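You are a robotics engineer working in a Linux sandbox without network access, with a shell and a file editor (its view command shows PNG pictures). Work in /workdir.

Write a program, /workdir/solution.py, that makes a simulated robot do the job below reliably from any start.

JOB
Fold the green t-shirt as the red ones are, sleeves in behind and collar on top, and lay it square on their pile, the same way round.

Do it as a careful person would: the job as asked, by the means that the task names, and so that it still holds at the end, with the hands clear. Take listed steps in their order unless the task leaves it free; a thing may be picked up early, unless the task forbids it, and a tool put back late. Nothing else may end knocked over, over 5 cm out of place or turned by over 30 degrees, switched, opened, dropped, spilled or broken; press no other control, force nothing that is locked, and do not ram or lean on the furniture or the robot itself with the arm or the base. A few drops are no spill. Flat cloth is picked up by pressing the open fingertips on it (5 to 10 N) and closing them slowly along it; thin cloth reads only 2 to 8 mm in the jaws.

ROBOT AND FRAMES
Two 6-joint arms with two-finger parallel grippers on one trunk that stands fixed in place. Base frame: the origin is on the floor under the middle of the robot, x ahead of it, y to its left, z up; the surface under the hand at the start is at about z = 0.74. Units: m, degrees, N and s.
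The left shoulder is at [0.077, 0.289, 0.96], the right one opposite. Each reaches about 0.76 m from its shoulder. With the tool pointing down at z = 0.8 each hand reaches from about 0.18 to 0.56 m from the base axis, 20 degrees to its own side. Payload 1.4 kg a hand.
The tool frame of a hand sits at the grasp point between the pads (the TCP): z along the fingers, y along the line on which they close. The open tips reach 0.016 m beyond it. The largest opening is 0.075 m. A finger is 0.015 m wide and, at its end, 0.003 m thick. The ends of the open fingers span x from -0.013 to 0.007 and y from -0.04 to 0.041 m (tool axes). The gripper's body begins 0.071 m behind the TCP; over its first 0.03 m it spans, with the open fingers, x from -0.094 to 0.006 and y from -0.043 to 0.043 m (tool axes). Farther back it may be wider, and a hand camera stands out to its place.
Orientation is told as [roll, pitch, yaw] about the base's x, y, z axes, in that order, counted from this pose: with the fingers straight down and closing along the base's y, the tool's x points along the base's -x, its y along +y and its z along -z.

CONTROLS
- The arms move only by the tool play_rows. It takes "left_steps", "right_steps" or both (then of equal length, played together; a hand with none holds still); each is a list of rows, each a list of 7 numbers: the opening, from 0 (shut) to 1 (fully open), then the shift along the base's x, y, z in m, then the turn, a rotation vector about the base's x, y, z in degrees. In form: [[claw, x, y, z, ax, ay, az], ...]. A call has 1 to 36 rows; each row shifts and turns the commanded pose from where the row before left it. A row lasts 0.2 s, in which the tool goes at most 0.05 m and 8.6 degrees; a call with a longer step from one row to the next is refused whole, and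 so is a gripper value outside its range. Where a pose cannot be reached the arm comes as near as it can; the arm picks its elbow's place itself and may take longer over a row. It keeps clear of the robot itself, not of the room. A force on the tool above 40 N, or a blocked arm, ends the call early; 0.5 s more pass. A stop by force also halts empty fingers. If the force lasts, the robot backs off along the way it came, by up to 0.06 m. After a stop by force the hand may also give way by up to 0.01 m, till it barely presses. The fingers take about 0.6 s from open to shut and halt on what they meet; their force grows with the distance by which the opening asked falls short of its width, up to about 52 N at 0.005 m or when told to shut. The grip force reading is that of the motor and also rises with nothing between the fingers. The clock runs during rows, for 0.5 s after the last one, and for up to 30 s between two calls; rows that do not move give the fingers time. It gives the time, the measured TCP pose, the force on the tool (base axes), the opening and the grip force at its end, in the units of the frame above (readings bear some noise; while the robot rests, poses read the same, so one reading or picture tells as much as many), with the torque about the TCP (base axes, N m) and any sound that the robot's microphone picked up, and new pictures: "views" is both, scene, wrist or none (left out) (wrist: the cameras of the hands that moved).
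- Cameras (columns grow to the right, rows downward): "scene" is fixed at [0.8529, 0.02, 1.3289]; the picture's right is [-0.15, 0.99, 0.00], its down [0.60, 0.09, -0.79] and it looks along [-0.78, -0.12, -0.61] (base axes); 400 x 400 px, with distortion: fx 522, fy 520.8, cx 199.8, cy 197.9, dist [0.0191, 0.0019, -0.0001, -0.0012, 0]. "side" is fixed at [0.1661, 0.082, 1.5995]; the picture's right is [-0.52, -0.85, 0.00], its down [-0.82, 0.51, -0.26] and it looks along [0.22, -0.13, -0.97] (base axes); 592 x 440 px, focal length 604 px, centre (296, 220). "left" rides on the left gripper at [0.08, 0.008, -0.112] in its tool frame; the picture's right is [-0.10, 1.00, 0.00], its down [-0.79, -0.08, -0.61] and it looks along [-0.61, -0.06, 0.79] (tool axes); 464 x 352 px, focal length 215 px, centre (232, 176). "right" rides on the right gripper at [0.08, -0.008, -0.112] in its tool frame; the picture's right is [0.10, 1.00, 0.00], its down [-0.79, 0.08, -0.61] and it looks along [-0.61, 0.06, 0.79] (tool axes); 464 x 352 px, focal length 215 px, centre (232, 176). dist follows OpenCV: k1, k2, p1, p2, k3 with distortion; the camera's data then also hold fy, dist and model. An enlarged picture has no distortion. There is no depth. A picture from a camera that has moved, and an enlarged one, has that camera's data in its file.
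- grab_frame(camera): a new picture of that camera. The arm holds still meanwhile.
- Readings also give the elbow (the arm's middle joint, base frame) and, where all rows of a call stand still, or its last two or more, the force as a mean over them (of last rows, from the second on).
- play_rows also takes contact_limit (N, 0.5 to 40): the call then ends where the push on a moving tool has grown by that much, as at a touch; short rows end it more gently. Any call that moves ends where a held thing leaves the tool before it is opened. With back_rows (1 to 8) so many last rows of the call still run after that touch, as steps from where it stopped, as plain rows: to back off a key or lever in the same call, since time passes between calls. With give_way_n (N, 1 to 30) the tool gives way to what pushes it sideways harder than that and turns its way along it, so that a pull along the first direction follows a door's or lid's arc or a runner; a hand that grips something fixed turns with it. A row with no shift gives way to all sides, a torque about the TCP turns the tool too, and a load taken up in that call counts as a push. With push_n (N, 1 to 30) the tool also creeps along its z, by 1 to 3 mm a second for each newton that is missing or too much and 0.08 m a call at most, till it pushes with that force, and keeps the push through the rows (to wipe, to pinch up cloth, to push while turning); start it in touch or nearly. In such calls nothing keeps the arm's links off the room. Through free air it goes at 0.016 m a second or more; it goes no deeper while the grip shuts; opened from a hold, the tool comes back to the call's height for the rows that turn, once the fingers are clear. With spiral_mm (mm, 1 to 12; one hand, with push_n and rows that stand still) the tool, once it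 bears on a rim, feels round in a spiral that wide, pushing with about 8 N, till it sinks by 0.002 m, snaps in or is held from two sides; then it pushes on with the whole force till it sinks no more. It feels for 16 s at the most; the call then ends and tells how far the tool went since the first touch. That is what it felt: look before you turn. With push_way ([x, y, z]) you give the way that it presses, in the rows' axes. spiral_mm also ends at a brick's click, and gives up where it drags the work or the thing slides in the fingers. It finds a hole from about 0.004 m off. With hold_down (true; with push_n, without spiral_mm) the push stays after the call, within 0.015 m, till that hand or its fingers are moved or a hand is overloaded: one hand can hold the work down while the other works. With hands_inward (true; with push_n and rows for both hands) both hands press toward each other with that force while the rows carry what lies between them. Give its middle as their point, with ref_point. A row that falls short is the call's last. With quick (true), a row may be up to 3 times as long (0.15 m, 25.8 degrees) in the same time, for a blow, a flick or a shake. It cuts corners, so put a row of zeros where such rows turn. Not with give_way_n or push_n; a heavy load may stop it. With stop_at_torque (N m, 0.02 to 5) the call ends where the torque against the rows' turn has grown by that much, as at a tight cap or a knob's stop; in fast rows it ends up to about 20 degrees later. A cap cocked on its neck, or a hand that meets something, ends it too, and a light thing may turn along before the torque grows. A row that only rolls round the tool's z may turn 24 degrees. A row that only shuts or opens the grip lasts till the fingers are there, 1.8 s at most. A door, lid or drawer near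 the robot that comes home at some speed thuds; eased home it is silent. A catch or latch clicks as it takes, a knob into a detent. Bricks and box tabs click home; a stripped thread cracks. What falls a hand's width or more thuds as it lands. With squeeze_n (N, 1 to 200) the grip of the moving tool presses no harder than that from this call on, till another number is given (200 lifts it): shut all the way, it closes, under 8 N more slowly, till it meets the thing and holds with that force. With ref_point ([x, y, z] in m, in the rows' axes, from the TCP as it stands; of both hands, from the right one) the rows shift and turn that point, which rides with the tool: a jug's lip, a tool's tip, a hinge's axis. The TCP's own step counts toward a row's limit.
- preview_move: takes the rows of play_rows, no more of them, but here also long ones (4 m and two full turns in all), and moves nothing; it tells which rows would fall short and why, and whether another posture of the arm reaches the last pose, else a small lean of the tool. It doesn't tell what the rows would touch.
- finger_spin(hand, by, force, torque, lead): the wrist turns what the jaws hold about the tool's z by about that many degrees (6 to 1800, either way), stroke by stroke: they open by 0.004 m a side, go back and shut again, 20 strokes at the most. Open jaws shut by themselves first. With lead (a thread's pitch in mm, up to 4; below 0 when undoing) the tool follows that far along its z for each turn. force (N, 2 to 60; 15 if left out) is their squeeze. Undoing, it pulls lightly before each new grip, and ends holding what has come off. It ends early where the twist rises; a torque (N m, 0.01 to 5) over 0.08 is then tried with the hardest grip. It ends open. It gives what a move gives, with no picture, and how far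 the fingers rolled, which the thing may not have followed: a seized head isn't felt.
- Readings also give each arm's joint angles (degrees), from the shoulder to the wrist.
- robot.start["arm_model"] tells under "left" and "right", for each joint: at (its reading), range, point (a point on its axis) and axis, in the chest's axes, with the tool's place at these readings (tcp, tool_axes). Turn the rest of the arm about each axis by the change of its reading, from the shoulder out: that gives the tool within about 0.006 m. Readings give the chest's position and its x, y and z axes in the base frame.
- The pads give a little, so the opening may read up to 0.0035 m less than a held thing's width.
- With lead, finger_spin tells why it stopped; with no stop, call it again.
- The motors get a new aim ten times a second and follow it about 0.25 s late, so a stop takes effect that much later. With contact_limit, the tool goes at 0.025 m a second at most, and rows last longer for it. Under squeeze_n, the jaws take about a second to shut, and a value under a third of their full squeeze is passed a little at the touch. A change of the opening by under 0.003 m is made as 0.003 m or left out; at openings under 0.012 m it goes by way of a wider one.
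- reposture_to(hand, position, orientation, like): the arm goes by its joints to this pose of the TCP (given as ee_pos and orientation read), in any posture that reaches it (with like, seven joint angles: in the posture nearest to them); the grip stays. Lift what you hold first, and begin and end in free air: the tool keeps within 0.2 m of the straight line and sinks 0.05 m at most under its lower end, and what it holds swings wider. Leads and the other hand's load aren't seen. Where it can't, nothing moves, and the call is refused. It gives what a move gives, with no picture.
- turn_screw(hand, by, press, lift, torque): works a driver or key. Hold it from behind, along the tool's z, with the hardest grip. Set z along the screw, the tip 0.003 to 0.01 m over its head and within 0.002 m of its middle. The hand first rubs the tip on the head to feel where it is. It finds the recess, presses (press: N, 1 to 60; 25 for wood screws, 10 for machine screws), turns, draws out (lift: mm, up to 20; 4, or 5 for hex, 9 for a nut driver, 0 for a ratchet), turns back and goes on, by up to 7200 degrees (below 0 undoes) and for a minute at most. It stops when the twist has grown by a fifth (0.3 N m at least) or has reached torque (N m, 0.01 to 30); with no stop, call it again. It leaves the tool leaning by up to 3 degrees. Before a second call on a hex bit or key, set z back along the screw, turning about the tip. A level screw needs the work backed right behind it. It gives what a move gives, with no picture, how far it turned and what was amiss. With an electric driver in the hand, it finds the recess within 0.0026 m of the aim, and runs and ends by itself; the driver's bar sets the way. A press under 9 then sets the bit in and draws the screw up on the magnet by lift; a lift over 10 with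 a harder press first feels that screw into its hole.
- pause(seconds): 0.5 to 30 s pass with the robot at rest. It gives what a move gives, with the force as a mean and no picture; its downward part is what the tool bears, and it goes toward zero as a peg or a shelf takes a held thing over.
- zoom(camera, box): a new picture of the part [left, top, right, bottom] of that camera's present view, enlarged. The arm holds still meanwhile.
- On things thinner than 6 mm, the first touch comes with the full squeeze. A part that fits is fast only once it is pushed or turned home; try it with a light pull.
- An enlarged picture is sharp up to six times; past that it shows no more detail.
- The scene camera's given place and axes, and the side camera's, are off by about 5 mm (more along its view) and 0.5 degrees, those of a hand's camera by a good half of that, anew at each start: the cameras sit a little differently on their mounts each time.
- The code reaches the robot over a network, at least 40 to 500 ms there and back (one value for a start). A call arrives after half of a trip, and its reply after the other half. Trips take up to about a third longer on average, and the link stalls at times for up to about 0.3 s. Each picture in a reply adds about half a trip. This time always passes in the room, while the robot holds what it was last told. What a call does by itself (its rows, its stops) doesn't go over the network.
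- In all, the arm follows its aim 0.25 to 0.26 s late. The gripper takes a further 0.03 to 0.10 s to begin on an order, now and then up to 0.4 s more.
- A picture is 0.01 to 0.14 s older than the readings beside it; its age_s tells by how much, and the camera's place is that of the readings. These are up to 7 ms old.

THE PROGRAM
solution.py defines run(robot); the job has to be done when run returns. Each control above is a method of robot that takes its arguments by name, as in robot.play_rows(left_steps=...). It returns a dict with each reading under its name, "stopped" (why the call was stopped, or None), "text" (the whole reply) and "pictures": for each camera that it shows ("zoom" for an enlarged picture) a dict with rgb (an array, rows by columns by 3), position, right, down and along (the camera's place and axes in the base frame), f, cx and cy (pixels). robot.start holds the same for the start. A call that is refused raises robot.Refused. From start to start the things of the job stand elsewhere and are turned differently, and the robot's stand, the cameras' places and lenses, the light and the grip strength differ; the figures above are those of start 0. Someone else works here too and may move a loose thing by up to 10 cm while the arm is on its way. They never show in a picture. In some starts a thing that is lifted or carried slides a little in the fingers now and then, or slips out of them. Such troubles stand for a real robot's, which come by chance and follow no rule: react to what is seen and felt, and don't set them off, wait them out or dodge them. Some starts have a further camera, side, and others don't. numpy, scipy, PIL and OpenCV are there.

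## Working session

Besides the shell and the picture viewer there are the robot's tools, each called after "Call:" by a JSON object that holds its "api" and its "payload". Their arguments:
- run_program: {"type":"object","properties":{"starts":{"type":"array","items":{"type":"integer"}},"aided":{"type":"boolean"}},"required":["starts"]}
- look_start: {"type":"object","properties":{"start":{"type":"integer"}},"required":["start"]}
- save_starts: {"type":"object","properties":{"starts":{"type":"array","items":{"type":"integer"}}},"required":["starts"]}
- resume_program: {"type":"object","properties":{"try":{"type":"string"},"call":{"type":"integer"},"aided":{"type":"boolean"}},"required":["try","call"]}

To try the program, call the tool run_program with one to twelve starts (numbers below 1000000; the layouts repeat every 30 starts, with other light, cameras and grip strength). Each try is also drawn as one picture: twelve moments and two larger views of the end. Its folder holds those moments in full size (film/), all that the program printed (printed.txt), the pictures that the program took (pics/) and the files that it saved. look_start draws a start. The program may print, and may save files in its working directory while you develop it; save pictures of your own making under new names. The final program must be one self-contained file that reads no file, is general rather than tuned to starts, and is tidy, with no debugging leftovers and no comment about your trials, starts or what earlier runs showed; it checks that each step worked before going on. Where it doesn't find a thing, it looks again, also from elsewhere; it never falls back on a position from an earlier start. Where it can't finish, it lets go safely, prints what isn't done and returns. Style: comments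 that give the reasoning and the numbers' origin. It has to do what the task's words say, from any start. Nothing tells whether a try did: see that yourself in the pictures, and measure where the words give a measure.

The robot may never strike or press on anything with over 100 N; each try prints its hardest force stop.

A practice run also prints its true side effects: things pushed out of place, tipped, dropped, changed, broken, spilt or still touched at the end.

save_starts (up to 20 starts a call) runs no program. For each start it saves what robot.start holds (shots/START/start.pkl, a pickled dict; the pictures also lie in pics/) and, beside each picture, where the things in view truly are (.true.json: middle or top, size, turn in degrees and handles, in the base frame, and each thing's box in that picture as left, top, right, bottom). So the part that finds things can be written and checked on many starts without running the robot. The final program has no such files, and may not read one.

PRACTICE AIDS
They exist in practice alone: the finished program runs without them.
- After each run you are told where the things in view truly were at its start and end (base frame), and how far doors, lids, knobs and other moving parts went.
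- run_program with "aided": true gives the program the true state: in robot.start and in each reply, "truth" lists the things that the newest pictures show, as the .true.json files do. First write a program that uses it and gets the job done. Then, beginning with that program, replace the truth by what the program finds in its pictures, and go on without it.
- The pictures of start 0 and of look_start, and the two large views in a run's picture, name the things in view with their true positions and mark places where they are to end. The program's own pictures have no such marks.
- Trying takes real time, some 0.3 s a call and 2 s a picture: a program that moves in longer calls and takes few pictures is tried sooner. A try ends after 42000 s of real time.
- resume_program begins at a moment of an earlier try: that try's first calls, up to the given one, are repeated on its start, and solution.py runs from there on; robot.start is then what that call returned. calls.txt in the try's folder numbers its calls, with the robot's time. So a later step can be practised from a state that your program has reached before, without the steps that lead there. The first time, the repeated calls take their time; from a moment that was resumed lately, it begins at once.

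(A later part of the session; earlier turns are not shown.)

```bash
cd /workdir; cat src/e_work.py
```

```text
# ---------------------------------------------------------------- the work place

# Postures for the first look round: high, low and far, with the wrist turned
# each way, so that every joint's offset shows. They keep within 0.47 m of the
# robot's middle, since walls aren't known yet, and the hands 0.25 m apart.
LOOK_ROUND = np.array([
    [22, 10, 89, 79, 90, 6], [18, 24, 80, 70, 90, 30], [4, 10, 70, 85, 70, 100], [4, 30, 60, 86, 90, 110],
    [-10, 25, 70, 80, 65, 90], [-22, 8, 88, 82, 90, 35], [0, -11, 91, 80, 90, 0], [8, 40, 56, 60, 90, 0],
    [15, 22, 94, 60, 100, -35], [20, 10, 70, 85, 110, -70], [10, 20, 65, 85, 120, -90], [10, 30, 60, 86, 90, -110],
    [-15, 23, 76, 72, 90, -40], [20, 5, 88, 84, 90, 20]], float)
PRESS = 7           # N on the cloth, the middle of what the task names
HOVER = 0.08        # the fingertips travel this high, clear of a heap
OPENING = 0.4       # 30 mm, which gathers a small fold and not a bunch
UPRIGHT = (0, 0)
PILE_TOP = TABLE + 0.042
PILE_FACE = TABLE + 0.032    # the height at which the upper shirt is widest
# Ways to leave the cloth, row by row: the share of the drawing off, and the rise. The jaws open in the first two.
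LIFT_OFF = [(0, 0.001), (0, 0.002), (0.15, 0.004), (0.6, 0.012), (1, 0.035), (1, 0.07), (1, 0.11)]
STROKE = [(0, 0), (0, 0), (0.1, 0), (0.55, -0.002), (1, -0.002), (1.45, 0), (1.85, 0.006), (2.15, 0.03), (2.15, 0.07), (2.15, 0.11)]


class Outlooks:
    """The postures from which a hand can look at the table, to choose from."""

    def __init__(self, rig, hand, sample):
        self.rig, self.hand, shapes = rig, hand, []
        for out, z in itertools.product((0.2, 0.28, 0.36, 0.44, 0.52), (0.92, 0.99, 1.06, 1.13)):
            q = rig.reach(hand, at(SHOULDER[hand] + [out, 0, 0], z), 0)
            wrists = [(90, 0), (90, 45), (90, -45), (90, 90), (90, -90), (65, 90), (115, -90), (45, 90), (135, -90)]
            shapes += [np.r_[0, q[1:4], wrist] for wrist in wrists if q is not None]
        p0, R0 = forward(hand, sample.q)
        poses = [forward(hand, q) for q in shapes]
        C = np.array([p + R @ R0.T @ (sample.C - p0) for p, R in poses]) - SHOULDER[hand]
        R = np.array([R @ R0.T @ sample.R for _, R in poses])
        swings = np.arange(-90, 71, 10)
        self.q = np.vstack([np.add(shapes, [swing, 0, 0, 0, 0, 0]) for swing in swings])
        self.C = np.vstack([C @ rz(-SIDE[hand] * swing).T for swing in swings]) + SHOULDER[hand]
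        self.R = np.vstack([rz(-SIDE[hand] * swing) @ R for swing in swings])
        self.K = sample.K
        self.free = cv2.erode(cv2.fillPoly(np.ones_like(sample.free), [View.GRIPPER], 0), disc(14), borderValue=0)

    def best(self, xy, have, other):
        """The posture that adds most to how well the points are seen, and how well that is."""
        sight = np.c_[xy, np.full(len(xy), TABLE)] - self.C[:, None]
        h = sight @ self.R @ self.K.T
        u, v = np.moveaxis((h[..., :2] / np.maximum(h[..., 2:], 0.01)).astype(int), -1, 0)
        well = self.free[v.clip(0, len(self.free) - 1), u.clip(0, self.free.shape[1] - 1)] * (h[..., 2] > 0)
        well = np.maximum(have, well * (0.5 + 0.5 / (1 + 2 * (sight[..., :2]**2).sum(2) / sight[..., 2]**2)))
        travel = np.abs(self.q - self.rig.aim[self.hand]).max(1)
        for k in np.argsort(travel / 3000 - well.mean(1)):
            if self.rig.allowed(self.hand, self.q[k]) and gap({self.hand: self.q[k], OTHER[self.hand]: other}) > 0.1:
                return self.q[k], well[k]
        raise Trouble("no place to look from")


class Bench:
    """The robot at its table: looking, pinching and carrying."""

    def __init__(self, robot):
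        self.rig = Rig(robot)
        self.misses = 0     # pinches in a row that have failed

    def look_round(self):
        """Calibrates the arms and finds the table, the pile and the shirt."""
        rig = self.rig
        rig.reset(dict.fromkeys(HANDS, LOOK_ROUND[0]))
        views = []
        for q in LOOK_ROUND:
            rig.move({hand: [q] for hand in HANDS}, 0.45, dict.fromkeys(HANDS, OPENING), rest=1)
            views += [rig.view(hand) for hand in HANDS]
        count = rig.calibrate(views + [rig.view(name) for name in ("scene", "side") if name in rig.robot.start["pictures"]])
        self.size_up(views)
        # The look round keeps close to the robot, and may miss the table's end beyond the pile.
        self.outlooks = {hand: Outlooks(rig, hand, next(v for v in views if v.camera == hand)) for hand in HANDS}
        beyond = Box(self.pile.centre, 0, (0.45, 0.55)) if self.pile else Box(self.table.centre, self.table.yaw, self.table.size + 0.3)
        views += self.views_of(area(beyond, 0.08), HANDS)
        self.size_up(views)
        if self.pile is None:
            raise Trouble("the pile of red shirts is nowhere to be seen")
        corners = self.table.corners()
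        low, high = np.maximum(corners.min(0) - 0.1, (-0.1, -0.95)), np.minimum(corners.max(0) + 0.1, (0.95, 0.8))
        self.grid = Grid((low + high) / 2, (high - low) / 2, 0.003)
        self.top = TopView(views, self.grid, slant=1)
        trace("room", count, rig.shift, vars(self.table), vars(self.pile), views=views, x=rig.calibration.x, table=self.table, pile=self.pile)

    def size_up(self, views):
        rig = self.rig
        self.table = find_table(views)
        self.pile = find_pile(views, Grid((0.5, 0), (0.6, 1), 0.004), PILE_FACE)
        rig.block, rig.walls = self.pile and (self.pile, PILE_TOP), []
        # A wall may stand at any side of the table but those which the parked arms are close to.
        arms = np.array([chain(hand, PARKED)[0][:, :2] for hand in HANDS])
        for k in range(4):
            normal = way(self.table.yaw + 90 * k)
            point = self.table.centre - normal * self.table.size[k % 2] / 2
            if ((arms - point) @ normal).min() > 0.2:
                rig.walls.append((point, normal))

    def touch_table(self, hands):
        """Pictures leave the fingertips' height some millimetres in doubt; a touch settles it."""
        rig, spots = self.rig, {}
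        xy = self.grid.xy[::8, ::8].reshape(-1, 2).astype(float)
        room = np.minimum(self.table.depth(xy), -self.pile.depth(xy))
        room = np.minimum(room, norm(xy - self.top.outline.mean(0)) - 0.17)
        for hand in hands:
            merit = np.minimum(room, 0.12) - 0.3 * norm(xy - SHOULDER[hand][:2] - [0.33, -0.08 * SIDE[hand]])
            for k in np.argsort(-merit)[:40:4]:
                found = self.plan({hand: Grip(xy[k], heading(xy[k] - SHOULDER[hand][:2]), 30)}, {hand: [(at(xy[k], TABLE + HOVER), 0, UPRIGHT)]})
                if found and room[k] > 0.03:
                    spots.update(found)
                    break
        if len(spots) == 2 and gap({hand: spot.above(0) for hand, spot in spots.items()}) < 0.06:
            for hand in hands:
                self.touch_table([hand])
        elif spots:
            rig.travel({**self.idle(), **{hand: spot.above(HOVER) for hand, spot in spots.items()}})
            rig.move({hand: [spot.above(0.025)] for hand, spot in spots.items()})
            rig.move({hand: [spot.above(-0.018)] for hand, spot in spots.items()}, 0.025, rest=1)
            for hand, spot in spots.items():
                miss = rig.tip(hand)[2] - rig.tip(hand, spot.above(0))[2]
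                trace("touch", hand, spot.xy, spot.tilt, miss)
                rig.shift[hand][2] -= np.clip(miss, -0.015, 0.015)
            rig.move({hand: [spot.above(HOVER)] for hand, spot in spots.items()}, 0.35)

    def views_of(self, xy, hands):
        """Pictures from where the points xy are seen best."""
        rig, views, well = self.rig, [], np.zeros(len(xy))
        for _ in range(3):
            postures = dict(rig.aim, **{hand: PARKED for hand in hands})
            for hand in sorted(hands, key=lambda hand: norm(xy.mean(0) - SHOULDER[hand][:2])):
                postures[hand], well = self.outlooks[hand].best(xy, well, postures[OTHER[hand]])
            rig.travel({hand: postures[hand] for hand in hands}, dict.fromkeys(hands, OPENING), rest=1)
            views += [rig.view(hand) for hand in hands]
            if (well > 0).mean() > 0.95:
                break
        return views

    def look(self, xy, hands=HANDS, z=TABLE + 0.003, tag="look", whole=True):
        """A top view of the shirt, which is expected about the points xy.
        With `whole`, the hands go on to where its outline leaves their pictures."""
        views = self.views_of(xy[self.table.depth(xy) > -0.05], hands)
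        top = TopView(views, self.grid, z)
        if whole and top.area < 0.005:
            views += self.views_of(area(self.table, 0.12), HANDS)
            top = TopView(views, self.grid, z)
        if whole and len(top.unseen()) > 4:
            views += self.views_of(np.vstack([top.unseen()[::3], top.rim[::12]]), HANDS)
            top = TopView(views, self.grid, z)
        trace(tag, len(views), round(top.area, 4), views=views, outline=top.outline, z=z, tips={h: self.rig.tip(h) for h in HANDS})
        self.top = top
        return top

    def spots(self, hand, grip):
        """The ways in which a hand can stand for a grip, best first. The tilt is across the
        closing line, so that both tips lie on the cloth; beyond 40 degrees the camera would too."""
        out, found = heading(grip.xy - SHOULDER[hand][:2]), []
        for turn, half in itertools.product(np.linspace(-grip.stray, grip.stray, 2 * math.ceil(grip.stray / 15) + 1), (-180, 0, 180)):
            yaw = out + wrap(grip.yaw + turn - out, 180) + half
            if abs(yaw - out) > grip.wrist or grip.tilt and abs(wrap(yaw - grip.yaw)) > 90:
                continue
            tilt, _ = self.rig.least_tilt(hand, at(grip.xy, grip.z + 0.02), lambda tilt: stance(yaw, tilt * way(yaw)), grip.tilt, 40)
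            if tilt is not None:
                spot = Spot(self.rig, hand, grip, yaw, tilt + 2 * (tilt > grip.tilt), abs(turn) + tilt)
                found += [spot] * spot.possible()
        return sorted(found, key=lambda spot: spot.cost)

    def route(self, spot, stations):
        """Postures for stations, each a point, a turn since the pinch and a lean."""
        return [self.rig.reach(spot.hand, point, spot.yaw + turn, lean) for point, turn, lean in stations]

    def idle(self):
        """Where each arm waits while the other works: swung aside, unless it holds something."""
        rig = self.rig
        return {hand: rig.aim[hand] if rig.holds(hand) else
                next((q for q in (PARKED - [swing, 0, 0, 0, 0, 0] for swing in (35, 20)) if rig.allowed(hand, q)), PARKED) for hand in HANDS}

    def plan(self, grips, stations):
        """Spots for the grips from which the hands can go through their stations, or None."""
        options = []
        for hand, grip in grips.items():
            if self.table.depth(grip.xy) < 0.012:
                return None
            options.append([])
            for spot in self.spots(hand, grip)[:14]:
                route = self.route(spot, stations[hand])
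                if any(q is None for q in route):
                    continue
                point, turn, _ = stations[hand][-1]
                twist = max(0, abs(spot.yaw + turn - heading(point - SHOULDER[hand])) - WRIST_TURN)
                options[-1].append((spot.cost + grip.strict * twist, spot, [spot.above(HOVER), spot.above(0), *route]))
        for choice in sorted(itertools.product(*options), key=lambda choice: sum(cost for cost, _, _ in choice))[:80]:
            routes = {spot.hand: route for _, spot, route in choice}
            over = {**self.idle(), **{hand: route[0] for hand, route in routes.items()}}
            if gap(over) > CLEAR and self.rig.keep_clear(routes, over):
                return {spot.hand: spot for _, spot, _ in choice}
        return None

    def hover(self, spots):
        """Goes over the spots and moves them to where the hands' own cameras now show the cloth."""
        rig = self.rig
        rig.travel({**self.idle(), **{hand: spot.above(HOVER) for hand, spot in spots.items()}},
                   {hand: spot.grip.opening for hand, spot in spots.items()}, rest=1)
        views = {hand: rig.view(hand) for hand in spots}
        drifts = {hand: self.top.drift(views[hand], spot.xy) for hand, spot in spots.items()}
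        trace("hover", drifts, {h: rig.lag(h) for h in spots}, views=list(views.values()), marks=[s.xy for s in spots.values()], outline=self.top.outline)
        for hand, (shift, differs) in drifts.items():
            # With the hand far off its aim, the way down could end in a blow.
            if not rig.arrives(hand):
                raise Trouble("a hand doesn't get over the cloth")
            # From so close by, the edges of a thick fold or a heap seem some centimetres out of
            # place. If a second look from above found the cloth there again, that is the reason.
            thick, unlike = self.top.z > TABLE + 0.01, max(norm(shift) / 0.025, differs / 0.12)
            if unlike > 1 + 0.6 * thick + self.misses:
                raise Miss("the cloth isn't where it was seen")
            if unlike < 1 and not thick:
                spots[hand] = spots[hand].moved(shift)

    def pinch(self, spots):
        """Presses the open fingertips on the cloth and closes them slowly along it."""
        rig, rows = self.rig, {}
        self.hover(spots)
        for hand, spot in spots.items():
            # The last steps are short, since a touch at more than 3 cm/s is a knock.
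            rows[hand] = [spot.above(height) for height in (0.05, 0.028, 0.015, 0.007, 0.002, -0.002)]
            push = strain(hand, rows[hand][-1], [0, 0, -PRESS])
            rows[hand] += [rows[hand][-1] + share * push for share in [0.2, 0.5, *np.linspace(0.75, 1.1, 7)]]
        closing = np.r_[[1] * 9, 0.75, 0.5, 0.25, 0, 0, 0]
        rig.play(rows, {hand: closing * spot.grip.opening for hand, spot in spots.items()})
        trace("pinched", {h: (rig.tip(h), s.xy, round(s.yaw), float(s.tilt), float(rig.width(h))) for h, s in spots.items()})
        # Over 15 mm is more than all the shirt's layers, so that something else is in the jaws.
        if not all(spot.grip.least <= rig.width(hand) < 0.015 for hand, spot in spots.items()):
            rig.play({hand: [spot.above(height) for height in (0, 0, 0.002, 0.006, 0.02, 0.05, HOVER)] for hand, spot in spots.items()},
                     {hand: spot.grip.opening for hand, spot in spots.items()})
            raise Miss("the fingers missed the cloth")

    def carry(self, spots, stations, speed):
        self.rig.move({hand: self.route(spot, stations[hand]) for hand, spot in spots.items()}, speed)

    def let_go(self, spots, stations, away, stroking=()):
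        """Opens at the last station, then draws the fingers off by `away` and up.
        Hands that are `stroking` first go on low, which draws the cloth flat."""
        ways = {hand: STROKE if hand in stroking else LIFT_OFF for hand in spots}
        rows, most = {}, max(map(len, ways.values()))
        for hand, spot in spots.items():
            point, turn, lean = stations[hand][-1]
            rows[hand] = [self.rig.aim[hand]]
            for share, rise in (ways[hand] + ways[hand][-1:] * most)[:most]:
                # The drawing off is given up where it would take the hand out of its room.
                fits = [q for q in self.route(spot, [(point + at(away * share * k, rise), turn, lean) for k in (1, 0)])
                        if q is not None and np.abs(q - rows[hand][-1]).max() < 22]
                rows[hand].append(fits[0] if fits else rows[hand][-1])
        count = next((n for n in (most, most - 1) if self.rig.keep_clear({hand: route[1:n + 1] for hand, route in rows.items()})), most - 2)
        self.rig.play({hand: route[1:count + 1] for hand, route in rows.items()}, {hand: spot.grip.opening for hand, spot in spots.items()})

    def stand_back(self):
        """Sets down whatever is held and parks both arms, however they were left.
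        A move that is refused doesn't keep the others from being made."""
        rig = self.rig
        drops = {hand: min(0, TABLE + 0.09 - rig.tip(hand)[2]) for hand in HANDS if rig.holds(hand)}
        with suppress(rig.robot.Refused):
            if drops:
                rig.shove(drops)
        with suppress(rig.robot.Refused):
            rig.shove(dict.fromkeys(HANDS, 0.005), 0.6)
            rig.shove({hand: max(0, TABLE + 0.16 - rig.tip(hand)[2]) for hand in HANDS})
        for hand in sorted(HANDS, key=lambda hand: -rig.tip(hand)[2]):
            with suppress(rig.robot.Refused):
                rig.reset({hand: PARKED})


class Grip:
    """A place to pinch, with the fingers closing across `yaw` or up to `stray` off that.
    `strict` says how bad it is if the wrist can't turn all the way with the cloth."""

    def __init__(self, xy, yaw, stray=90, z=TABLE, opening=OPENING, strict=0.5, tilt=0, least=0.001):
        self.xy, self.yaw, self.stray, self.z, self.opening, self.strict, self.tilt = xy, yaw, stray, z, opening, strict, tilt
        self.least = least
        self.wrist = 180 if tilt else WRIST_TURN + 5


class Spot:
    """A grip with the hand's stance over it."""

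    def __init__(self, rig, hand, grip, yaw, tilt, cost):
        self.rig, self.hand, self.grip, self.xy, self.yaw, self.tilt, self.cost = rig, hand, grip, grip.xy, yaw, tilt, cost

    def above(self, height):
        """The posture with the tips' lower corner (10 mm off their middle) so high above the point."""
        p = at(self.xy, self.grip.z + height + 0.01 * math.sin(math.radians(self.tilt)))
        most = self.tilt if height <= 0.02 else self.tilt + 12
        return self.rig.least_tilt(self.hand, p, lambda tilt: stance(self.yaw, tilt * way(self.yaw)), self.tilt, most)[1]

    def possible(self):
        return all(self.above(height) is not None for height in (0, -0.02, 0.02, 0.028, 0.05, HOVER))

    def moved(self, shift):
        """This spot shifted, as far as the arm can follow."""
        for share, more in itertools.product((1, 0.5), (0, 5)):
            spot = Spot(self.rig, self.hand, self.grip, self.yaw, self.tilt + more, self.cost)
            spot.xy = self.xy + share * shift
            if spot.possible():
                return spot
        return self
```

```bash
cd /workdir; cat src/d_see.py src/d_shirt.py
```

```text
# ---------------------------------------------------------------- seeing

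def disc(radius):
    return cv2.getStructuringElement(cv2.MORPH_ELLIPSE, (2 * round(radius) + 1,) * 2)


def colours(view):
    """Green cloth, red cloth, wood and white print. The bounds lie midway between the
    log green/red of red cloth (-0.9), of wood (-0.25) and of green cloth (0.4)."""
    green_red, green_blue, light = chroma(view.rgb)
    green = (green_red > 0.05) & (green_blue > 0.16)
    red = (green_red < -0.58) & (green_blue < 0.25)
    wood = (green_red > -0.55) & (green_red <= 0.05) & (green_blue > 0.24) & (light > 3.6)
    white = (green_red > -0.3) & (green_blue < 0.16) & (light > 4.6)
    return np.dstack([green, red, wood, white]).astype(np.float32)


def patch(mask, grid, gap):
    """The largest piece of a mask, with gaps and holes (the print) closed."""
    mask = cv2.morphologyEx(mask.astype(np.uint8), cv2.MORPH_OPEN, disc(1))
    mask = cv2.morphologyEx(mask, cv2.MORPH_CLOSE, disc(gap / 2 / grid.step))
    contours, _ = cv2.findContours(mask, cv2.RETR_EXTERNAL, cv2.CHAIN_APPROX_NONE)
    if not contours:
        return mask > 0, np.zeros((0, 2))
    contour = max(contours, key=cv2.contourArea)
    return cv2.fillPoly(np.zeros_like(mask), [contour], 1) > 0, grid.to_xy(contour[:, 0])


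def even_outline(outline, step=0.005):
    """An outline smoothed and in even steps, with its outward normals."""
    closed = np.vstack([outline, outline[:1]])
    along = np.r_[0, np.cumsum(norm(np.diff(closed, axis=0)))]
    stops = np.arange(0, along[-1], step)
    points = gaussian_filter1d(np.c_[[np.interp(stops, along, x) for x in closed.T]].T, 0.8, axis=0, mode="wrap")
    normals = turned(unit(np.roll(points, -2, 0) - np.roll(points, 2, 0)), 90)
    return points, normals * np.sign(((points - points.mean(0)) * normals).sum())


class TopView:
    """Several pictures laid onto one level plane. Steep and near ones count most, as they
    misplace raised cloth least. Colours that are none of the known ones don't count."""

    def __init__(self, views, grid, z=TABLE + 0.003, slant=1.7):
        self.views, self.grid, self.z = views, grid, z
        votes, total = np.zeros(grid.shape + (4,), np.float32), np.zeros(grid.shape, np.float32)
        for view in views:
            weight = view.sees(grid, slant, z) / ((0.2 + view.slant(grid)**2) * (view.C[2] - z))**2
            votes += view.warp(colours(view), grid, z) * weight[..., None]
            total += weight
        known = votes[..., :3].sum(2)
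        self.seen = total > 0
        self.green, self.red, self.wood = np.moveaxis(votes[..., :3] > 0.5 * known[..., None] + 1e-6, -1, 0)
        self.white = votes[..., 3] > 0.5 * total + 1e-6
        amid = cv2.morphologyEx(self.green.astype(np.uint8), cv2.MORPH_CLOSE, disc(0.03 / grid.step)) > 0
        # Round the thick edge of the folded shirt the print runs out of sight, and leaves wide gaps.
        self.shirt, self.outline = patch(self.green | self.white & amid, grid, 0.045 if z > TABLE + 0.01 else 0.008)
        self.area = self.shirt.sum() * grid.step**2
        self.printed = (cv2.erode(self.shirt.astype(np.uint8), disc(0.012 / grid.step)) > 0) & (self.white | self.wood)
        self.rim, self.normals = even_outline(self.outline) if self.area > 0.001 else np.zeros((2, 0, 2))

    def unseen(self):
        """Points just outside the shirt's outline that no picture shows."""
        beyond = self.rim + 0.012 * self.normals
        return beyond[~self.grid.look_up(self.seen, beyond)]

    def inward(self, tip):
        """The direction from a point of the outline into the cloth, and how much of the
        ground round that point is cloth: a half at an edge, a quarter at a corner."""
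        cloth = self.grid.xy[self.shirt]
        near = cloth[norm(cloth - tip) < 0.045]
        return unit(near.mean(0) - tip), len(near) * self.grid.step**2 / (math.pi * 0.045**2)

    def creases(self, box):
        """The area of sharp dark lines inside the outline and the box, where one layer ends on another."""
        grid = Grid((self.rim.min(0) + self.rim.max(0)) / 2, np.ptp(self.rim, axis=0).max() / 2, 0.001)
        view = max(self.views, key=lambda v: (v.sees(grid, 1.7, self.z) / ((0.2 + v.slant(grid)**2) * (v.C[2] - self.z))**2).mean())
        green = (view.warp(colours(view)[..., 0], grid, self.z) > 0.9) & view.sees(grid, 3, self.z)
        light = view.warp(chroma(view.rgb)[2], grid, self.z)
        dark = cv2.morphologyEx(np.where(green, light, np.median(light[green])), cv2.MORPH_BLACKHAT, disc(10)) > 0.3
        plain = cv2.erode(grid.fill(self.outline), disc(10), borderValue=0) & cv2.erode(green.astype(np.uint8), disc(3))
        return (dark * plain * grid.fill(box.corners())).sum() * grid.step**2

    def drift(self, view, xy):
        """How far from here a close view shows the cloth round xy, and what share
        of that neighbourhood still differs once this shift is allowed for."""
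        near, wide = Grid(xy, 0.07, 0.002), Grid(xy, 0.11, 0.002)
        green, red, wood, _ = np.moveaxis(view.warp(colours(view), near, self.z), -1, 0)
        heed = view.sees(near, 2, self.z) * np.exp(-(norm(near.xy - xy) / 0.045)**2)
        heed = heed / (heed.sum() + 1)
        expected = cv2.GaussianBlur(self.grid.look_up(self.shirt, wide.xy).astype(np.float32), (0, 0), 1)
        differs = (heed * green).sum() + cv2.matchTemplate(expected, np.float32(heed * (red + wood - green)), cv2.TM_CCORR)
        shifts = Grid((0, 0), 0.04, 0.002).to_xy(np.dstack(np.meshgrid(np.arange(41), np.arange(41)))) * -1
        best = np.unravel_index((differs + 0.8 * norm(shifts)).argmin(), differs.shape)
        return shifts[best], differs[best]


class Box:
    """A rectangle on the table; `size` is along `yaw` and across it."""

    def __init__(self, centre, yaw, size):
        self.centre, self.yaw, self.size = np.asarray(centre, float), yaw, np.asarray(size, float)

    def local(self, xy):
        return turned(np.asarray(xy)[..., :2] - self.centre, -self.yaw)

    def world(self, uv):
        return turned(uv, self.yaw) + self.centre

    def depth(self, xy):
        """How far inside the points lie; below 0 outside."""
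        return (self.size / 2 - np.abs(self.local(xy))).min(-1)

    def corners(self):
        return self.world(np.array([[1, 1], [1, -1], [-1, -1], [-1, 1]]) * self.size / 2)


def area(box, step=0.06):
    """Points all over a Box."""
    u, v = (np.linspace(-side / 2, side / 2, int(side / step) + 2) for side in box.size)
    return box.world(np.dstack(np.meshgrid(u, v)).reshape(-1, 2))


def best_rectangle(score):
    """The corners (row, column) of the upright rectangle with the greatest sum; the second lies just outside."""
    sums, found = cv2.integral(score), []
    for top in range(len(score)):
        bands = sums[top:] - sums[top]
        gains = bands - np.minimum.accumulate(bands, axis=1)
        rows, right = np.unravel_index(gains.argmax(), gains.shape)
        found.append((gains[rows, right], (top, bands[rows, :right + 1].argmin()), (top + rows, right)))
    return np.array(max(found)[1:])


def find_table(views):
    """The rectangle on which nearly all views agree to see wood or cloth. The floor and the walls may
    have a like colour, but lie off the table's plane, so that the views disagree and blur their edges."""
    grid = Grid((0.5, 0), 1.1, 0.008)
    votes, total = np.zeros(grid.shape, np.float32), np.zeros(grid.shape, np.float32)
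    for view in views:
        seen = view.sees(grid, 3)
        votes += view.warp(colours(view)[..., :3].sum(2), grid) * seen
        total += seen
    middle, sure = (np.array(grid.shape) - 1) / 2, cv2.GaussianBlur(votes / (total + 1), (0, 0), 0.8)

    def upright(image, yaw):
        return cv2.warpAffine(image, cv2.getRotationMatrix2D(middle, -yaw, 1), grid.shape)

    # Turned the right way, the table's edges make sharp steps in the sums of the rows and the columns.
    yaw = max(np.arange(-45, 45, 0.5), key=lambda yaw: sum((np.diff(upright(sure, yaw).sum(axis))**4).sum() for axis in (0, 1)))
    first, beyond = best_rectangle(upright(cv2.morphologyEx(votes / (total + 0.01), cv2.MORPH_CLOSE, disc(3)), yaw) - 0.85)
    return Box(grid.to_xy(middle) + turned(middle - (first + beyond - 1) / 2, yaw) * grid.step, yaw, (beyond - first) * grid.step)


def find_pile(views, grid, z):
    """The red pile as a Box whose yaw points to the collars, or None."""
    top = TopView(views, grid, z, 2.5)
    mask, outline = patch(top.red, grid, 0.03)
    if mask.sum() * grid.step**2 < 0.02:
        return None
    _, size, angle = cv2.minAreaRect(outline.astype(np.float32))
    pile = Box(outline.mean(0), angle + 90 * (size[1] > size[0]), (0, 0))
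    # The outermost hundredth on each side is left out, as rounded corners and fringes lie there.
    low, high = np.percentile(pile.local(grid.xy[mask]), [1, 99], axis=0)
    pile = Box(pile.world((low + high) / 2), pile.yaw, (high - low) / 0.98)
    # The print is on the chest, below the collar, and runs on round the fold.
    printed = pile.local(grid.xy[(pile.depth(grid.xy) > 0.012) & mask & ~top.red])
    if len(printed) and printed[:, 0].mean() > 0:
        pile.yaw += 180
    pile.yaw = wrap(pile.yaw)
    return pile


# ---------------------------------------------------------------- the shirt's shape
# The flat shirt, as measured in top views: u runs from the hem to the collar, v to the side.

HEM_CORNER = np.array([0, 0.152])
ARMPIT = np.array([0.252, 0.155])
CUFF = np.array([0.25, 0.198])
SLEEVE_TIP = np.array([0.335, 0.236])
SHOULDER_SEAM = np.array([0.392, 0.13])
COLLAR_TIP = np.array([0.428, 0.048])
NECK = np.array([0.412, 0])
PRINT = np.array([0.25, 0])
HALF_OUTLINE = [("hem", np.zeros(2)), ("side", HEM_CORNER), ("sleeve", ARMPIT), ("sleeve", CUFF), ("sleeve", SLEEVE_TIP),
                ("shoulder", SHOULDER_SEAM), ("neck", COLLAR_TIP), (None, NECK)]
FLAT = np.array([p for _, p in HALF_OUTLINE] + [p * [1, -1] for _, p in HALF_OUTLINE[-2:0:-1]])


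def flat_rim():
    """Points 1 cm apart round the flat shirt, their outward normals and what they belong to."""
    points, normals, parts = [], [], []
    for side in (1, -1):
        for (part, a), (_, b) in zip(HALF_OUTLINE, HALF_OUTLINE[1:]):
            count = round(norm(b - a) / 0.01)
            points += [(a + (b - a) * (k + 0.5) / count) * [1, side] for k in range(count)]
            normals += [turned(unit(b - a), 90) * [1, side]] * count
            parts += [part + "+-"[side < 0]] * count
    return np.array(points), np.array(normals), np.array(parts)


RIM, RIM_NORMALS, RIM_PARTS = flat_rim()


class Lie(Box):
    """A way in which the flat shirt may lie, fitted to as much of an outline as it explains.
    With `about`, a place on the shirt, only the rim near that place counts."""

    def __init__(self, centre, yaw, top, about=None):
        super().__init__(centre, yaw, (0, 0))
        self.top = top
        heed = np.ones(len(RIM)) if about is None else np.exp(-(norm(RIM - about) / 0.13)**2)
        for slack in (0.028, 0.021, 0.017, 0.014, 0.014, 0.014):
            rim, out = self.world(RIM), turned(RIM_NORMALS, self.yaw)
            apart = norm(rim[:, None] - top.rim) + 0.04 * (1 - out @ top.normals.T)
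            self.fits = np.exp(-(apart.min(1) / slack)**2)
            pivot = heed @ rim / heed.sum()
            slopes = np.c_[out, (turned(rim - pivot, 90) * out).sum(1)]
            misses = ((top.rim[apart.argmin(1)] - rim) * out).sum(1)
            step = np.linalg.solve(slopes.T @ (slopes * (heed * self.fits)[:, None]) + np.diag([0.3, 0.3, 0.01]),
                                   slopes.T @ (misses * heed * self.fits))
            self.centre = pivot + step[:2] + turned(self.centre - pivot, math.degrees(step[2]))
            self.yaw = wrap(self.yaw + math.degrees(step[2]))
        self.share = heed @ self.fits / heed.sum()
        # The length of rim that is found, less a charge for cloth outside the shirt's shape.
        beyond = (top.shirt & (top.grid.fill(self.world(FLAT)) == 0)).sum() * top.grid.step**2
        self.merit = 0.01 * self.fits.sum() - 12 * beyond

    def near(self, place):
        """The fit round one place. A pleat across the chest brings the two ends up to 9 cm closer."""
        slides = np.array([0, 0.03, 0.06, 0.09]) * np.sign(PRINT[0] - place[0])
        return max((Lie(self.world([slide, 0]), self.yaw, self.top, place) for slide in slides), key=lambda fit: fit.share)

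    def shows(self, *parts):
        """How much of these parts' rim is found in the outline, from 0 to 1."""
        return self.fits[np.isin(RIM_PARTS, parts)].mean()

    def corner(self, place, outward, within):
        """The outline's outermost point near a corner of the shirt, or None."""
        rim = self.local(self.top.rim)
        near = np.flatnonzero(norm(rim - place) < within)
        return self.top.rim[near[(rim[near] @ outward).argmax()]] if len(near) else None

    def hem_corner(self, side):
        return self.corner(HEM_CORNER * [1, side], [-1, 0.6 * side], 0.09)

    def sleeve_tip(self, side):
        return self.corner(SLEEVE_TIP * [1, side], [0.5, side], 0.1)

    def print_shows(self):
        """The area of print on the chest."""
        return (np.abs(self.local(self.top.grid.xy[self.top.printed]) - PRINT) < 0.11).all(1).sum() * self.top.grid.step**2


def find_lies(top):
    """The likely ways in which the shirt lies, best first. Each pair of a rim point and an
    outline point that face the same way votes for a place; the best are then refined."""
    points, normals = top.rim, top.normals
    corner, found = points.mean(0) - 0.6, []
    for yaw in range(0, 360, 6):
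        i, j = np.nonzero(turned(RIM_NORMALS, yaw) @ normals.T > 0.94)
        cells = ((points[j] - turned(RIM[i], yaw) - corner) / 0.008).astype(int).clip(0, 149)
        votes = np.bincount(cells[:, 0] * 150 + cells[:, 1], minlength=150**2).reshape(150, 150)
        votes = cv2.GaussianBlur(votes.astype(np.float32), (0, 0), 1)
        found.append((votes.max(), corner + 0.008 * (np.array(divmod(votes.argmax(), 150)) + 0.5), yaw))
    peaks = [fit for k, fit in enumerate(found) if fit[0] >= max(found[k - 1][0], found[(k + 1) % 60][0])]
    lies = [Lie(centre, yaw, top) for _, centre, yaw in sorted(peaks, key=lambda fit: -fit[0])[:10]]
    return sorted(lies, key=lambda lie: -lie.merit)
```

```bash
cd /workdir; cat src/a_arm.py src/c_rig.py
```

```text
import itertools
import math
import re
from contextlib import suppress

import cv2
import numpy as np
from scipy.ndimage import gaussian_filter1d
from scipy.spatial.transform import Rotation

TABLE = 0.74        # height of the table top, as the task gives it
HANDS = ("left", "right")
SIDE = {"left": 1, "right": -1}
OTHER = {"left": "right", "right": "left"}


class Trouble(Exception):
    """A step did not work; the text says which."""


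class Miss(Trouble):
    """The cloth was not taken up. It lies as it did, and the hands are above it."""


# ---------------------------------------------------------------- geometry

def rx(deg):
    c, s = math.cos(math.radians(deg)), math.sin(math.radians(deg))
    return np.array([[1, 0, 0], [0, c, -s], [0, s, c]])


def ry(deg):
    c, s = math.cos(math.radians(deg)), math.sin(math.radians(deg))
    return np.array([[c, 0, s], [0, 1, 0], [-s, 0, c]])


def rz(deg):
    c, s = math.cos(math.radians(deg)), math.sin(math.radians(deg))
    return np.array([[c, -s, 0], [s, c, 0], [0, 0, 1]])


def turned(points, deg):
    """Points in the plane, turned about the origin."""
    return np.asarray(points, float) @ rz(deg)[:2, :2].T


def heading(v):
    return math.degrees(math.atan2(v[1], v[0]))


def way(deg):
    return turned([1, 0], deg)


def wrap(deg, period=360):
    return (deg + period / 2) % period - period / 2


def norm(v):
    return np.linalg.norm(v, axis=-1)


def unit(v):
    return v / (norm(v)[..., None] + 1e-12)


def at(xy, z):
    return np.array([xy[0], xy[1], z])


# ---------------------------------------------------------------- the arms
# Link sizes and joint ranges are those of robot.start["arm_model"], with its
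# empty third joint left out. Both arms are alike but for the joints' signs.

LOW = np.array([-148, -88, 2, -88, 2, -118])
HIGH = np.array([173, 118, 175, 88, 178, 118])
UPPER_ARM = 0.264
FOREARM = np.array([0.245, 0, 0.06])
WRIST = 0.074
TOOL = np.array([0.044, 0, 0.1663])     # from the wrist's centre to the TCP
FLANGE = np.array([[0, 0, 1], [0, 1, 0], [-1, 0, 0]])
TIP = np.array([-0.003, 0, 0.016])      # from the TCP to the middle of the fingertips
CAMERA = np.array([0.08, 0, -0.112])    # from the TCP to the hand's camera
DOWN = np.diag([-1, 1, -1])             # tool axes with the fingers straight down
SHOULDER = {hand: np.array([0.06, 0.3 * SIDE[hand], 0.96]) for hand in HANDS}


def chain(hand, q):
    """Shoulder, elbow, both wrist joints and TCP, and the tool's axes."""
    R = rz(-SIDE[hand] * q[0])
    shoulder = SHOULDER[hand] + 0.02 * R[:, 0]
    R = R @ ry(q[1])
    elbow = shoulder + UPPER_ARM * R[:, 2]
    R = R @ ry(q[2] - 90)
    wrist = elbow + R @ FOREARM
    R = R @ ry(q[3])
    centre = wrist + WRIST * R[:, 0]
    R = R @ rz(SIDE[hand] * (q[4] - 90)) @ rx(-SIDE[hand] * q[5]) @ FLANGE
    return np.array([shoulder, elbow, wrist, centre, centre + R @ TOOL]), R


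def forward(hand, q):
    joints, R = chain(hand, q)
    return joints[-1], R


def inverse(hand, p, R):
    """Joint angles (elbow up) for a tool pose; None where the arm is too short."""
    w = p - R @ TOOL - SHOULDER[hand]
    azimuth = heading(w)
    M = rz(-azimuth) @ R @ FLANGE.T
    pitch = (math.atan2(-M[2, 0], M[0, 0]) + math.pi / 2) % math.tau - math.pi / 2
    out = math.hypot(w[0], w[1]) - 0.02 - WRIST * math.cos(pitch)
    up = w[2] + WRIST * math.sin(pitch)
    d, fore = math.hypot(out, up), math.hypot(*FOREARM)
    if not 0.03 < d < UPPER_ARM + fore:
        return None
    lift = math.atan2(out, up) - math.acos((UPPER_ARM**2 + d * d - fore**2) / (2 * UPPER_ARM * d))
    bend = math.acos((d * d - UPPER_ARM**2 - fore**2) / (2 * UPPER_ARM * fore))
    bend += math.atan2(FOREARM[2], FOREARM[0])
    s = SIDE[hand]
    return np.degrees([-s * math.radians(azimuth), lift, bend, pitch - lift - bend + math.pi / 2,
                       math.pi / 2 + s * math.asin(max(-1, min(1, M[1, 0]))),
                       -s * math.atan2(-M[1, 2], M[1, 1])])


def lever(hand, q):
    """How hard the arm's own weight turns each joint, about 1 at full stretch."""
    (shoulder, elbow, wrist, _, tcp), R = chain(hand, q)
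    out = rz(-SIDE[hand] * q[0])[:, 0]
    mass = tcp - R @ [0.044, 0, 0.09]
    return np.array([0, (mass + 0.5 * elbow - 1.5 * shoulder) @ out / 0.5, (mass - elbow) @ out / 0.3,
                     (mass - wrist) @ out / 0.15, math.cos(math.radians(q[4])), 0])


# Balls (tool axes, radius) round the fingers, the housing and the camera.
GRIPPER_BALLS = np.array([
    [0, 0, 0.01, 0.02], [0, 0.035, -0.045, 0.018], [0, -0.035, -0.045, 0.018], [-0.044, 0, -0.11, 0.054],
    [-0.005, 0.045, -0.09, 0.02], [-0.005, -0.045, -0.09, 0.02], [-0.085, 0.045, -0.095, 0.011],
    [-0.085, -0.045, -0.095, 0.011], [0.085, 0, -0.12, 0.025]])


def body(hand, q):
    """Balls (centres, radii) that cover the gripper, the wrist, the arm back to
    the shoulder and, last, the motor that stands out from the wrist."""
    (shoulder, elbow, wrist, centre, tcp), R = chain(hand, q)
    motor = centre + 0.065 * rz(-SIDE[hand] * q[0]) @ ry(q[1] + q[2] + q[3] - 90)[:, 2]
    arm = [centre, *np.linspace(wrist, elbow, 5), *np.linspace(elbow, shoulder, 5)[1:], motor]
    return np.vstack([tcp + GRIPPER_BALLS[:, :3] @ R.T, arm]), np.r_[GRIPPER_BALLS[:, 3], [0.06] * 10, 0.028]


def gap(postures):
    """The least distance between the two arms."""
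    (a, a_radii), (b, b_radii) = (body(hand, postures[hand]) for hand in HANDS)
    return (norm(a[:, None] - b) - a_radii[:, None] - b_radii).min()


def strain(hand, q, force):
    """How far beyond q the motors must aim for the fingertips to push with `force`.
    The joints are springs: 80 N m a radian in the arm, 10 in the wrist."""
    def tip(q):
        p, R = forward(hand, q)
        return p + R @ TIP
    travel = np.array([tip(q + step) - tip(q) for step in np.eye(6) * 0.01]) / math.radians(0.01)
    return np.degrees(travel @ force / [80, 80, 80, 10, 10, 10])


# ---------------------------------------------------------------- moving

# The platform that bears the arms: its front, top and half width, and how far each ball
# of `body` must keep from it. These are the bounds at which preview_move objects.
PLATFORM = np.array([0.175, 0.93, 0.45])
PLATFORM_MARGINS = np.array([0.025, 0, 0, 0.072, 0, 0, 0, 0, 0.016, 0.072, 0.05, 0.05, 0.05, 0])
WRIST_TURN = 105    # the last joint's range, less what its offset may take
CLEAR = 0.02        # the gap between the arms below which the robot may refuse to go on
PARKED = np.array([-5, -5, 95, 80, 90, 0], float)      # high, drawn in, before its own shoulder


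def stance(yaw, lean):
    """Tool axes for fingers closing across `yaw`, their tips swung toward `lean` by its length in degrees."""
    return Rotation.from_rotvec([lean[1], -lean[0], 0], degrees=True).as_matrix() @ rz(yaw) @ DOWN


class Rig:
    """The robot with its calibration. Postures (q) are joint readings;
    poses are the true place of the fingertips and the tool's true axes."""

    def __init__(self, robot):
        self.robot, self.reply = robot, robot.start
        self.calibration = Calibration()
        self.shift = {hand: np.zeros(3) for hand in HANDS}
        self.aim = {hand: self.posture(hand) for hand in HANDS}     # what the motors were last told
        self.doubt = 0                                              # how far off that may be
        self.grip = {hand: float(self.width(hand) > 0.02) for hand in HANDS}
        self.walls = []     # pairs of a point on the wall and its normal into the room
        self.block = None   # the pile's Box and the height of its top

    def posture(self, hand):
        return np.delete(self.reply[hand + "_joint angles"], 2)

    def width(self, hand):
        return self.reply[hand + "_gripper_width"]

    def holds(self, hand):
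        """Shut fingers read 0 with nothing between them, and 1 mm or more with a single hem."""
        return self.grip[hand] == 0 and self.width(hand) > 0.0006

    def pose(self, hand, q=None):
        q = self.posture(hand) if q is None else q
        p, R = forward(hand, q + self.calibration.offset(hand, q))
        return p + R @ TIP + self.shift[hand], R

    def tip(self, hand, q=None):
        return self.pose(hand, q)[0]

    def allowed(self, hand, q):
        """Inside the joints' ranges, short of the straight elbow (where small steps
        swing the joints), off the robot's own platform, the table and the pile, and 3 cm off the walls."""
        if (q < LOW + 2.5).any() or (q > HIGH - 2.5).any() or q[2] < 33:
            return False
        centres, radii = body(hand, q)
        beyond = (np.c_[centres[:, 0], centres[:, 2], np.abs(centres[:, 1])] - PLATFORM)[:len(PLATFORM_MARGINS)]
        beyond[8, 1] += 0.06    # the camera is let closer to the platform's top
        if (norm(beyond.clip(0)) + beyond.max(1).clip(None, 0) < PLATFORM_MARGINS).any():
            return False
        if (centres[3:, 2] - radii[3:]).min() < min(TABLE, centres[0, 2]):
            return False
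        if self.block and ((self.block[0].depth(centres) > -radii) & (centres[:, 2] - radii < self.block[1]))[3:].any():
            return False
        return self.off_walls(centres, radii) > 0.03

    def off_walls(self, centres, radii):
        return min((((centres[:, :2] - point) @ normal - radii).min() for point, normal in self.walls), default=1)

    def solve(self, hand, p, R, bend=0):
        """The posture for a true pose, with the elbow at `bend` or more; or None."""
        q = inverse(hand, p - R @ TIP - self.shift[hand], R)
        if q is None:
            return None
        q = q - self.calibration.offset(hand, q)
        return q if q[2] >= bend and self.allowed(hand, q) else None

    def least_tilt(self, hand, p, axes, least, most, bend=0):
        """The least tilt for which `axes(tilt)` can be had at p, with its posture."""
        step = 8
        for tilt in np.r_[np.arange(least, most, step), most]:
            q = self.solve(hand, p, axes(tilt), bend)
            if q is not None:
                while tilt > least and step > 1:
                    step /= 2
                    less = self.solve(hand, p, axes(tilt - step), bend)
                    tilt, q = (tilt, q) if less is None else (tilt - step, less)
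                return tilt, q
        return None, None

    def reach(self, hand, p, yaw, lean=(0, 0)):
        """A posture for carrying, or None. `yaw` and `lean` are kept as far as the arm allows:
        far off the tips have to swing outward, and close to the robot inward. High up, where the
        hands move fast, the elbow stays bent if it can: a straight one makes friction read as force."""
        bends = (46, 0) if p[2] > TABLE + 0.2 else (0,)
        q = self.solve(hand, p, stance(yaw, lean), bends[0])
        if q is not None:
            return q
        out = heading(p - SHOULDER[hand])
        twist = np.clip(yaw - out, -WRIST_TURN, WRIST_TURN)
        for less, share, bend, most in itertools.product((0, 25), (1, 0.6, 0) if any(lean) else (0,), bends, (110, -30)):
            yaw, swing = out + twist - less * np.sign(twist), way(out) * np.sign(most)
            q = self.least_tilt(hand, p, lambda tilt: stance(yaw, np.multiply(lean, share) + tilt * swing), 0, abs(most), bend)[1]
            if q is not None:
                return q
        return None

    def calibrate(self, views):
        count = self.calibration.fit(views)
        self.shift = {hand: self.calibration.shift(hand) for hand in HANDS}
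        return count

    def view(self, camera):
        """A hand may go on moving for a second after its motors read at rest, and a picture
        is older than the place given with it. So it counts once the next shows the same."""
        picture = self.robot.grab_frame(camera=camera)["pictures"][camera]
        for _ in range(10 * (camera in HANDS)):
            before, picture = picture, self.robot.grab_frame(camera=camera)["pictures"][camera]
            if stir(before["rgb"], picture["rgb"]) < 0.5:
                break
            trace("moving", camera, stir(before["rgb"], picture["rgb"]))
        view = self.calibration.place(View(camera, picture, self.posture(camera) if camera in HANDS else None))
        for hand in set(HANDS) - {camera}:
            view.hide(*body(hand, self.posture(hand)))
        return view

    def rows(self, hand, postures, grips):
        poses = [forward(hand, q) for q in (self.aim[hand], *postures)]
        return [[float(grip), *(p1 - p0).tolist(), *Rotation.from_matrix(R1 @ R0.T).as_rotvec(degrees=True).tolist()]
                for (p0, R0), (p1, R1), grip in zip(poses, poses[1:], grips)]

    def play(self, postures, grips=None):
        """Plays one row for each posture (hand -> list). Rows are steps, so one that falls short
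        leaves the aim that much in doubt; past 12 mm in all, going on could end in a blow.
        A hand that has lost its cloth goes on; one that has met something does not."""
        count, first = len(next(iter(postures.values()))), 0
        grips = {hand: np.broadcast_to((grips or {}).get(hand, self.grip[hand]), count) for hand in postures}
        while first < count:
            last = min(first + 36, count)
            steps = {hand + "_steps": self.rows(hand, postures[hand][first:last], grips[hand][first:last]) for hand in postures}
            rows = np.vstack(list(steps.values()))
            length = max(norm(rows[:, 1:4]).max() / 0.0495, norm(rows[:, 4:]).max() / 8.5)
            if length > 3:
                raise Trouble("a step is too long")
            self.reply = self.robot.play_rows(quick=bool(length > 1), **steps)
            text, stopped = self.reply["text"], self.reply["stopped"]
            cut = re.search(r"(?:out of reach|stopped).*?row (\d+)", text)
            first = first + max(1, int(cut[1])) if cut else last
            self.doubt += sum(float(short) + 0.002 for short in re.findall(r"short by ([\d.]+) m", text))
            for hand in postures:
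                self.aim[hand] = self.posture(hand) if stopped else postures[hand][first - 1]
                self.grip[hand] = float(grips[hand][first - 1])
            if re.search("force|blocked", str(stopped)) or self.doubt > 0.012:
                raise Trouble("an arm was held up on its way")

    def reset(self, postures):
        """Sends the arms to postures outright and not in steps, so that their aim is known again."""
        for hand, q in postures.items():
            p, R = forward(hand, q)
            self.reply = self.robot.reposture_to(hand=hand, position=p.tolist(), like=np.insert(q, 2, 0).tolist(),
                                                 orientation=Rotation.from_matrix(R @ DOWN).as_euler("xyz", degrees=True).tolist())
            self.aim[hand] = self.posture(hand) if self.reply["stopped"] else q
            trace("reset", hand, self.posture(hand) - q)
        self.doubt = 0

    def shove(self, rises, grip=None):
        """Moves hands (hand -> m) straight up or down, from wherever they are."""
        count = max(3, math.ceil(max(map(abs, rises.values())) / 0.02))
        self.grip.update({} if grip is None else dict.fromkeys(rises, grip))
        self.reply = self.robot.play_rows(**{hand + "_steps": [[self.grip[hand], 0, 0, float(rise) / count, 0, 0, 0]] * count
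                                             for hand, rise in rises.items()})

    def lag(self, hand):
        """How far the fingertips are from where they were told to be."""
        return self.tip(hand, self.aim[hand]) - self.tip(hand)

    def arrives(self, hand):
        """In free air a hand ends within 6 mm of its aim, though at full stretch it may take a second more."""
        if norm(self.lag(hand)) > 0.011:
            self.reply = self.robot.pause(seconds=1)
        return norm(self.lag(hand)) < 0.016

    def spaced(self, routes, speed):
        """Routes (hand -> equally many postures) cut into rows at about `speed` m/s.
        The joints go straight from posture to posture, so they stay in their ranges."""
        if any(q is None for route in routes.values() for q in route):
            raise Trouble("a place on the way is out of reach")
        routes = {hand: np.array([self.aim[hand], *route]) for hand, route in routes.items()}
        knots = np.arange(len(next(iter(routes.values()))))
        fine = np.linspace(0, knots[-1], 4 * knots[-1] + 1)
        rows = np.full(len(fine) - 1, 1e-4)
        for hand, route in routes.items():
            poses = [forward(hand, q) for q in np.array([np.interp(fine, knots, joint) for joint in route.T]).T]
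            tips = np.array([p + R @ TIP for p, R in poses]) + self.shift[hand]
            shift, sinks = norm(np.diff(tips, axis=0)), -np.diff(tips[:, 2])
            # The last centimetres above the table go slowly, since a touch at over 3 cm/s is a knock.
            rows = np.maximum(rows, sinks / (0.2 * (0.03 + 3 * (tips[1:, 2] - TABLE - 0.005).clip(0))))
            turns = Rotation.from_matrix([R for _, R in poses])
            turn = np.degrees((turns[1:] * turns[:-1].inv()).magnitude())
            rows = np.maximum(rows, np.maximum(shift / (0.2 * speed), turn / min(20, max(8, 45 * speed))))
        clock = np.r_[0, np.cumsum(rows)]
        stops = np.interp(np.linspace(0, clock[-1], math.ceil(clock[-1]) + 1)[1:], clock, fine)
        return {hand: list(np.array([np.interp(stops, knots, joint) for joint in route.T]).T)
                for hand, route in routes.items()}

    def move(self, routes, speed=0.24, grips=None, rest=0):
        self.play({hand: path + path[-1:] * rest for hand, path in self.spaced(routes, speed).items()}, grips)

    def keep_clear(self, routes, start=None):
        """Whether the arms keep clear of each other and of the walls along the routes."""
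        def room(both):
            return min(gap(dict(zip(HANDS, both))), *(self.off_walls(*body(*arm)) for arm in zip(HANDS, both)))
        count = len(next(iter(routes.values())))
        start = dict(self.aim, **(start or {}))
        knots = np.stack([[start[hand], *routes.get(hand, [start[hand]] * count)] for hand in HANDS], 1)
        least = min(CLEAR, room(knots[0]) - 1e-6)
        return all(room(both) >= least for a, b in zip(knots, knots[1:])
                   for both in np.linspace(a, b, math.ceil(np.abs(b - a).max() / 12) + 1)[1:])

    def travel(self, goals, grips=None, rest=0):
        """Takes empty hands to postures: straight, one after the other, or by way of parking."""
        if self.doubt and not any(self.holds(hand) for hand in HANDS):
            self.reset(dict(self.aim))
        goals = dict(self.aim, **goals)
        ways = {}
        for hand, goal in goals.items():
            here, halfway = self.aim[hand], [(self.aim[hand] + goal) / 2]
            ways[hand] = [halfway + [goal], [goal, goal], [here, goal]] + [[PARKED, goal]] * (not self.holds(hand))
        for picks in sorted(itertools.product(*(range(len(ways[hand])) for hand in HANDS)), key=sum):
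            routes = {hand: ways[hand][pick] for hand, pick in zip(HANDS, picks)}
            routes = {hand: route for hand, route in routes.items() if np.abs(np.array(route) - self.aim[hand]).max() > 0}
            if not routes:
                return
            if self.keep_clear(routes):
                return self.move(routes, 0.45, grips, rest)
        raise Trouble("the arms are in each other's way")
```

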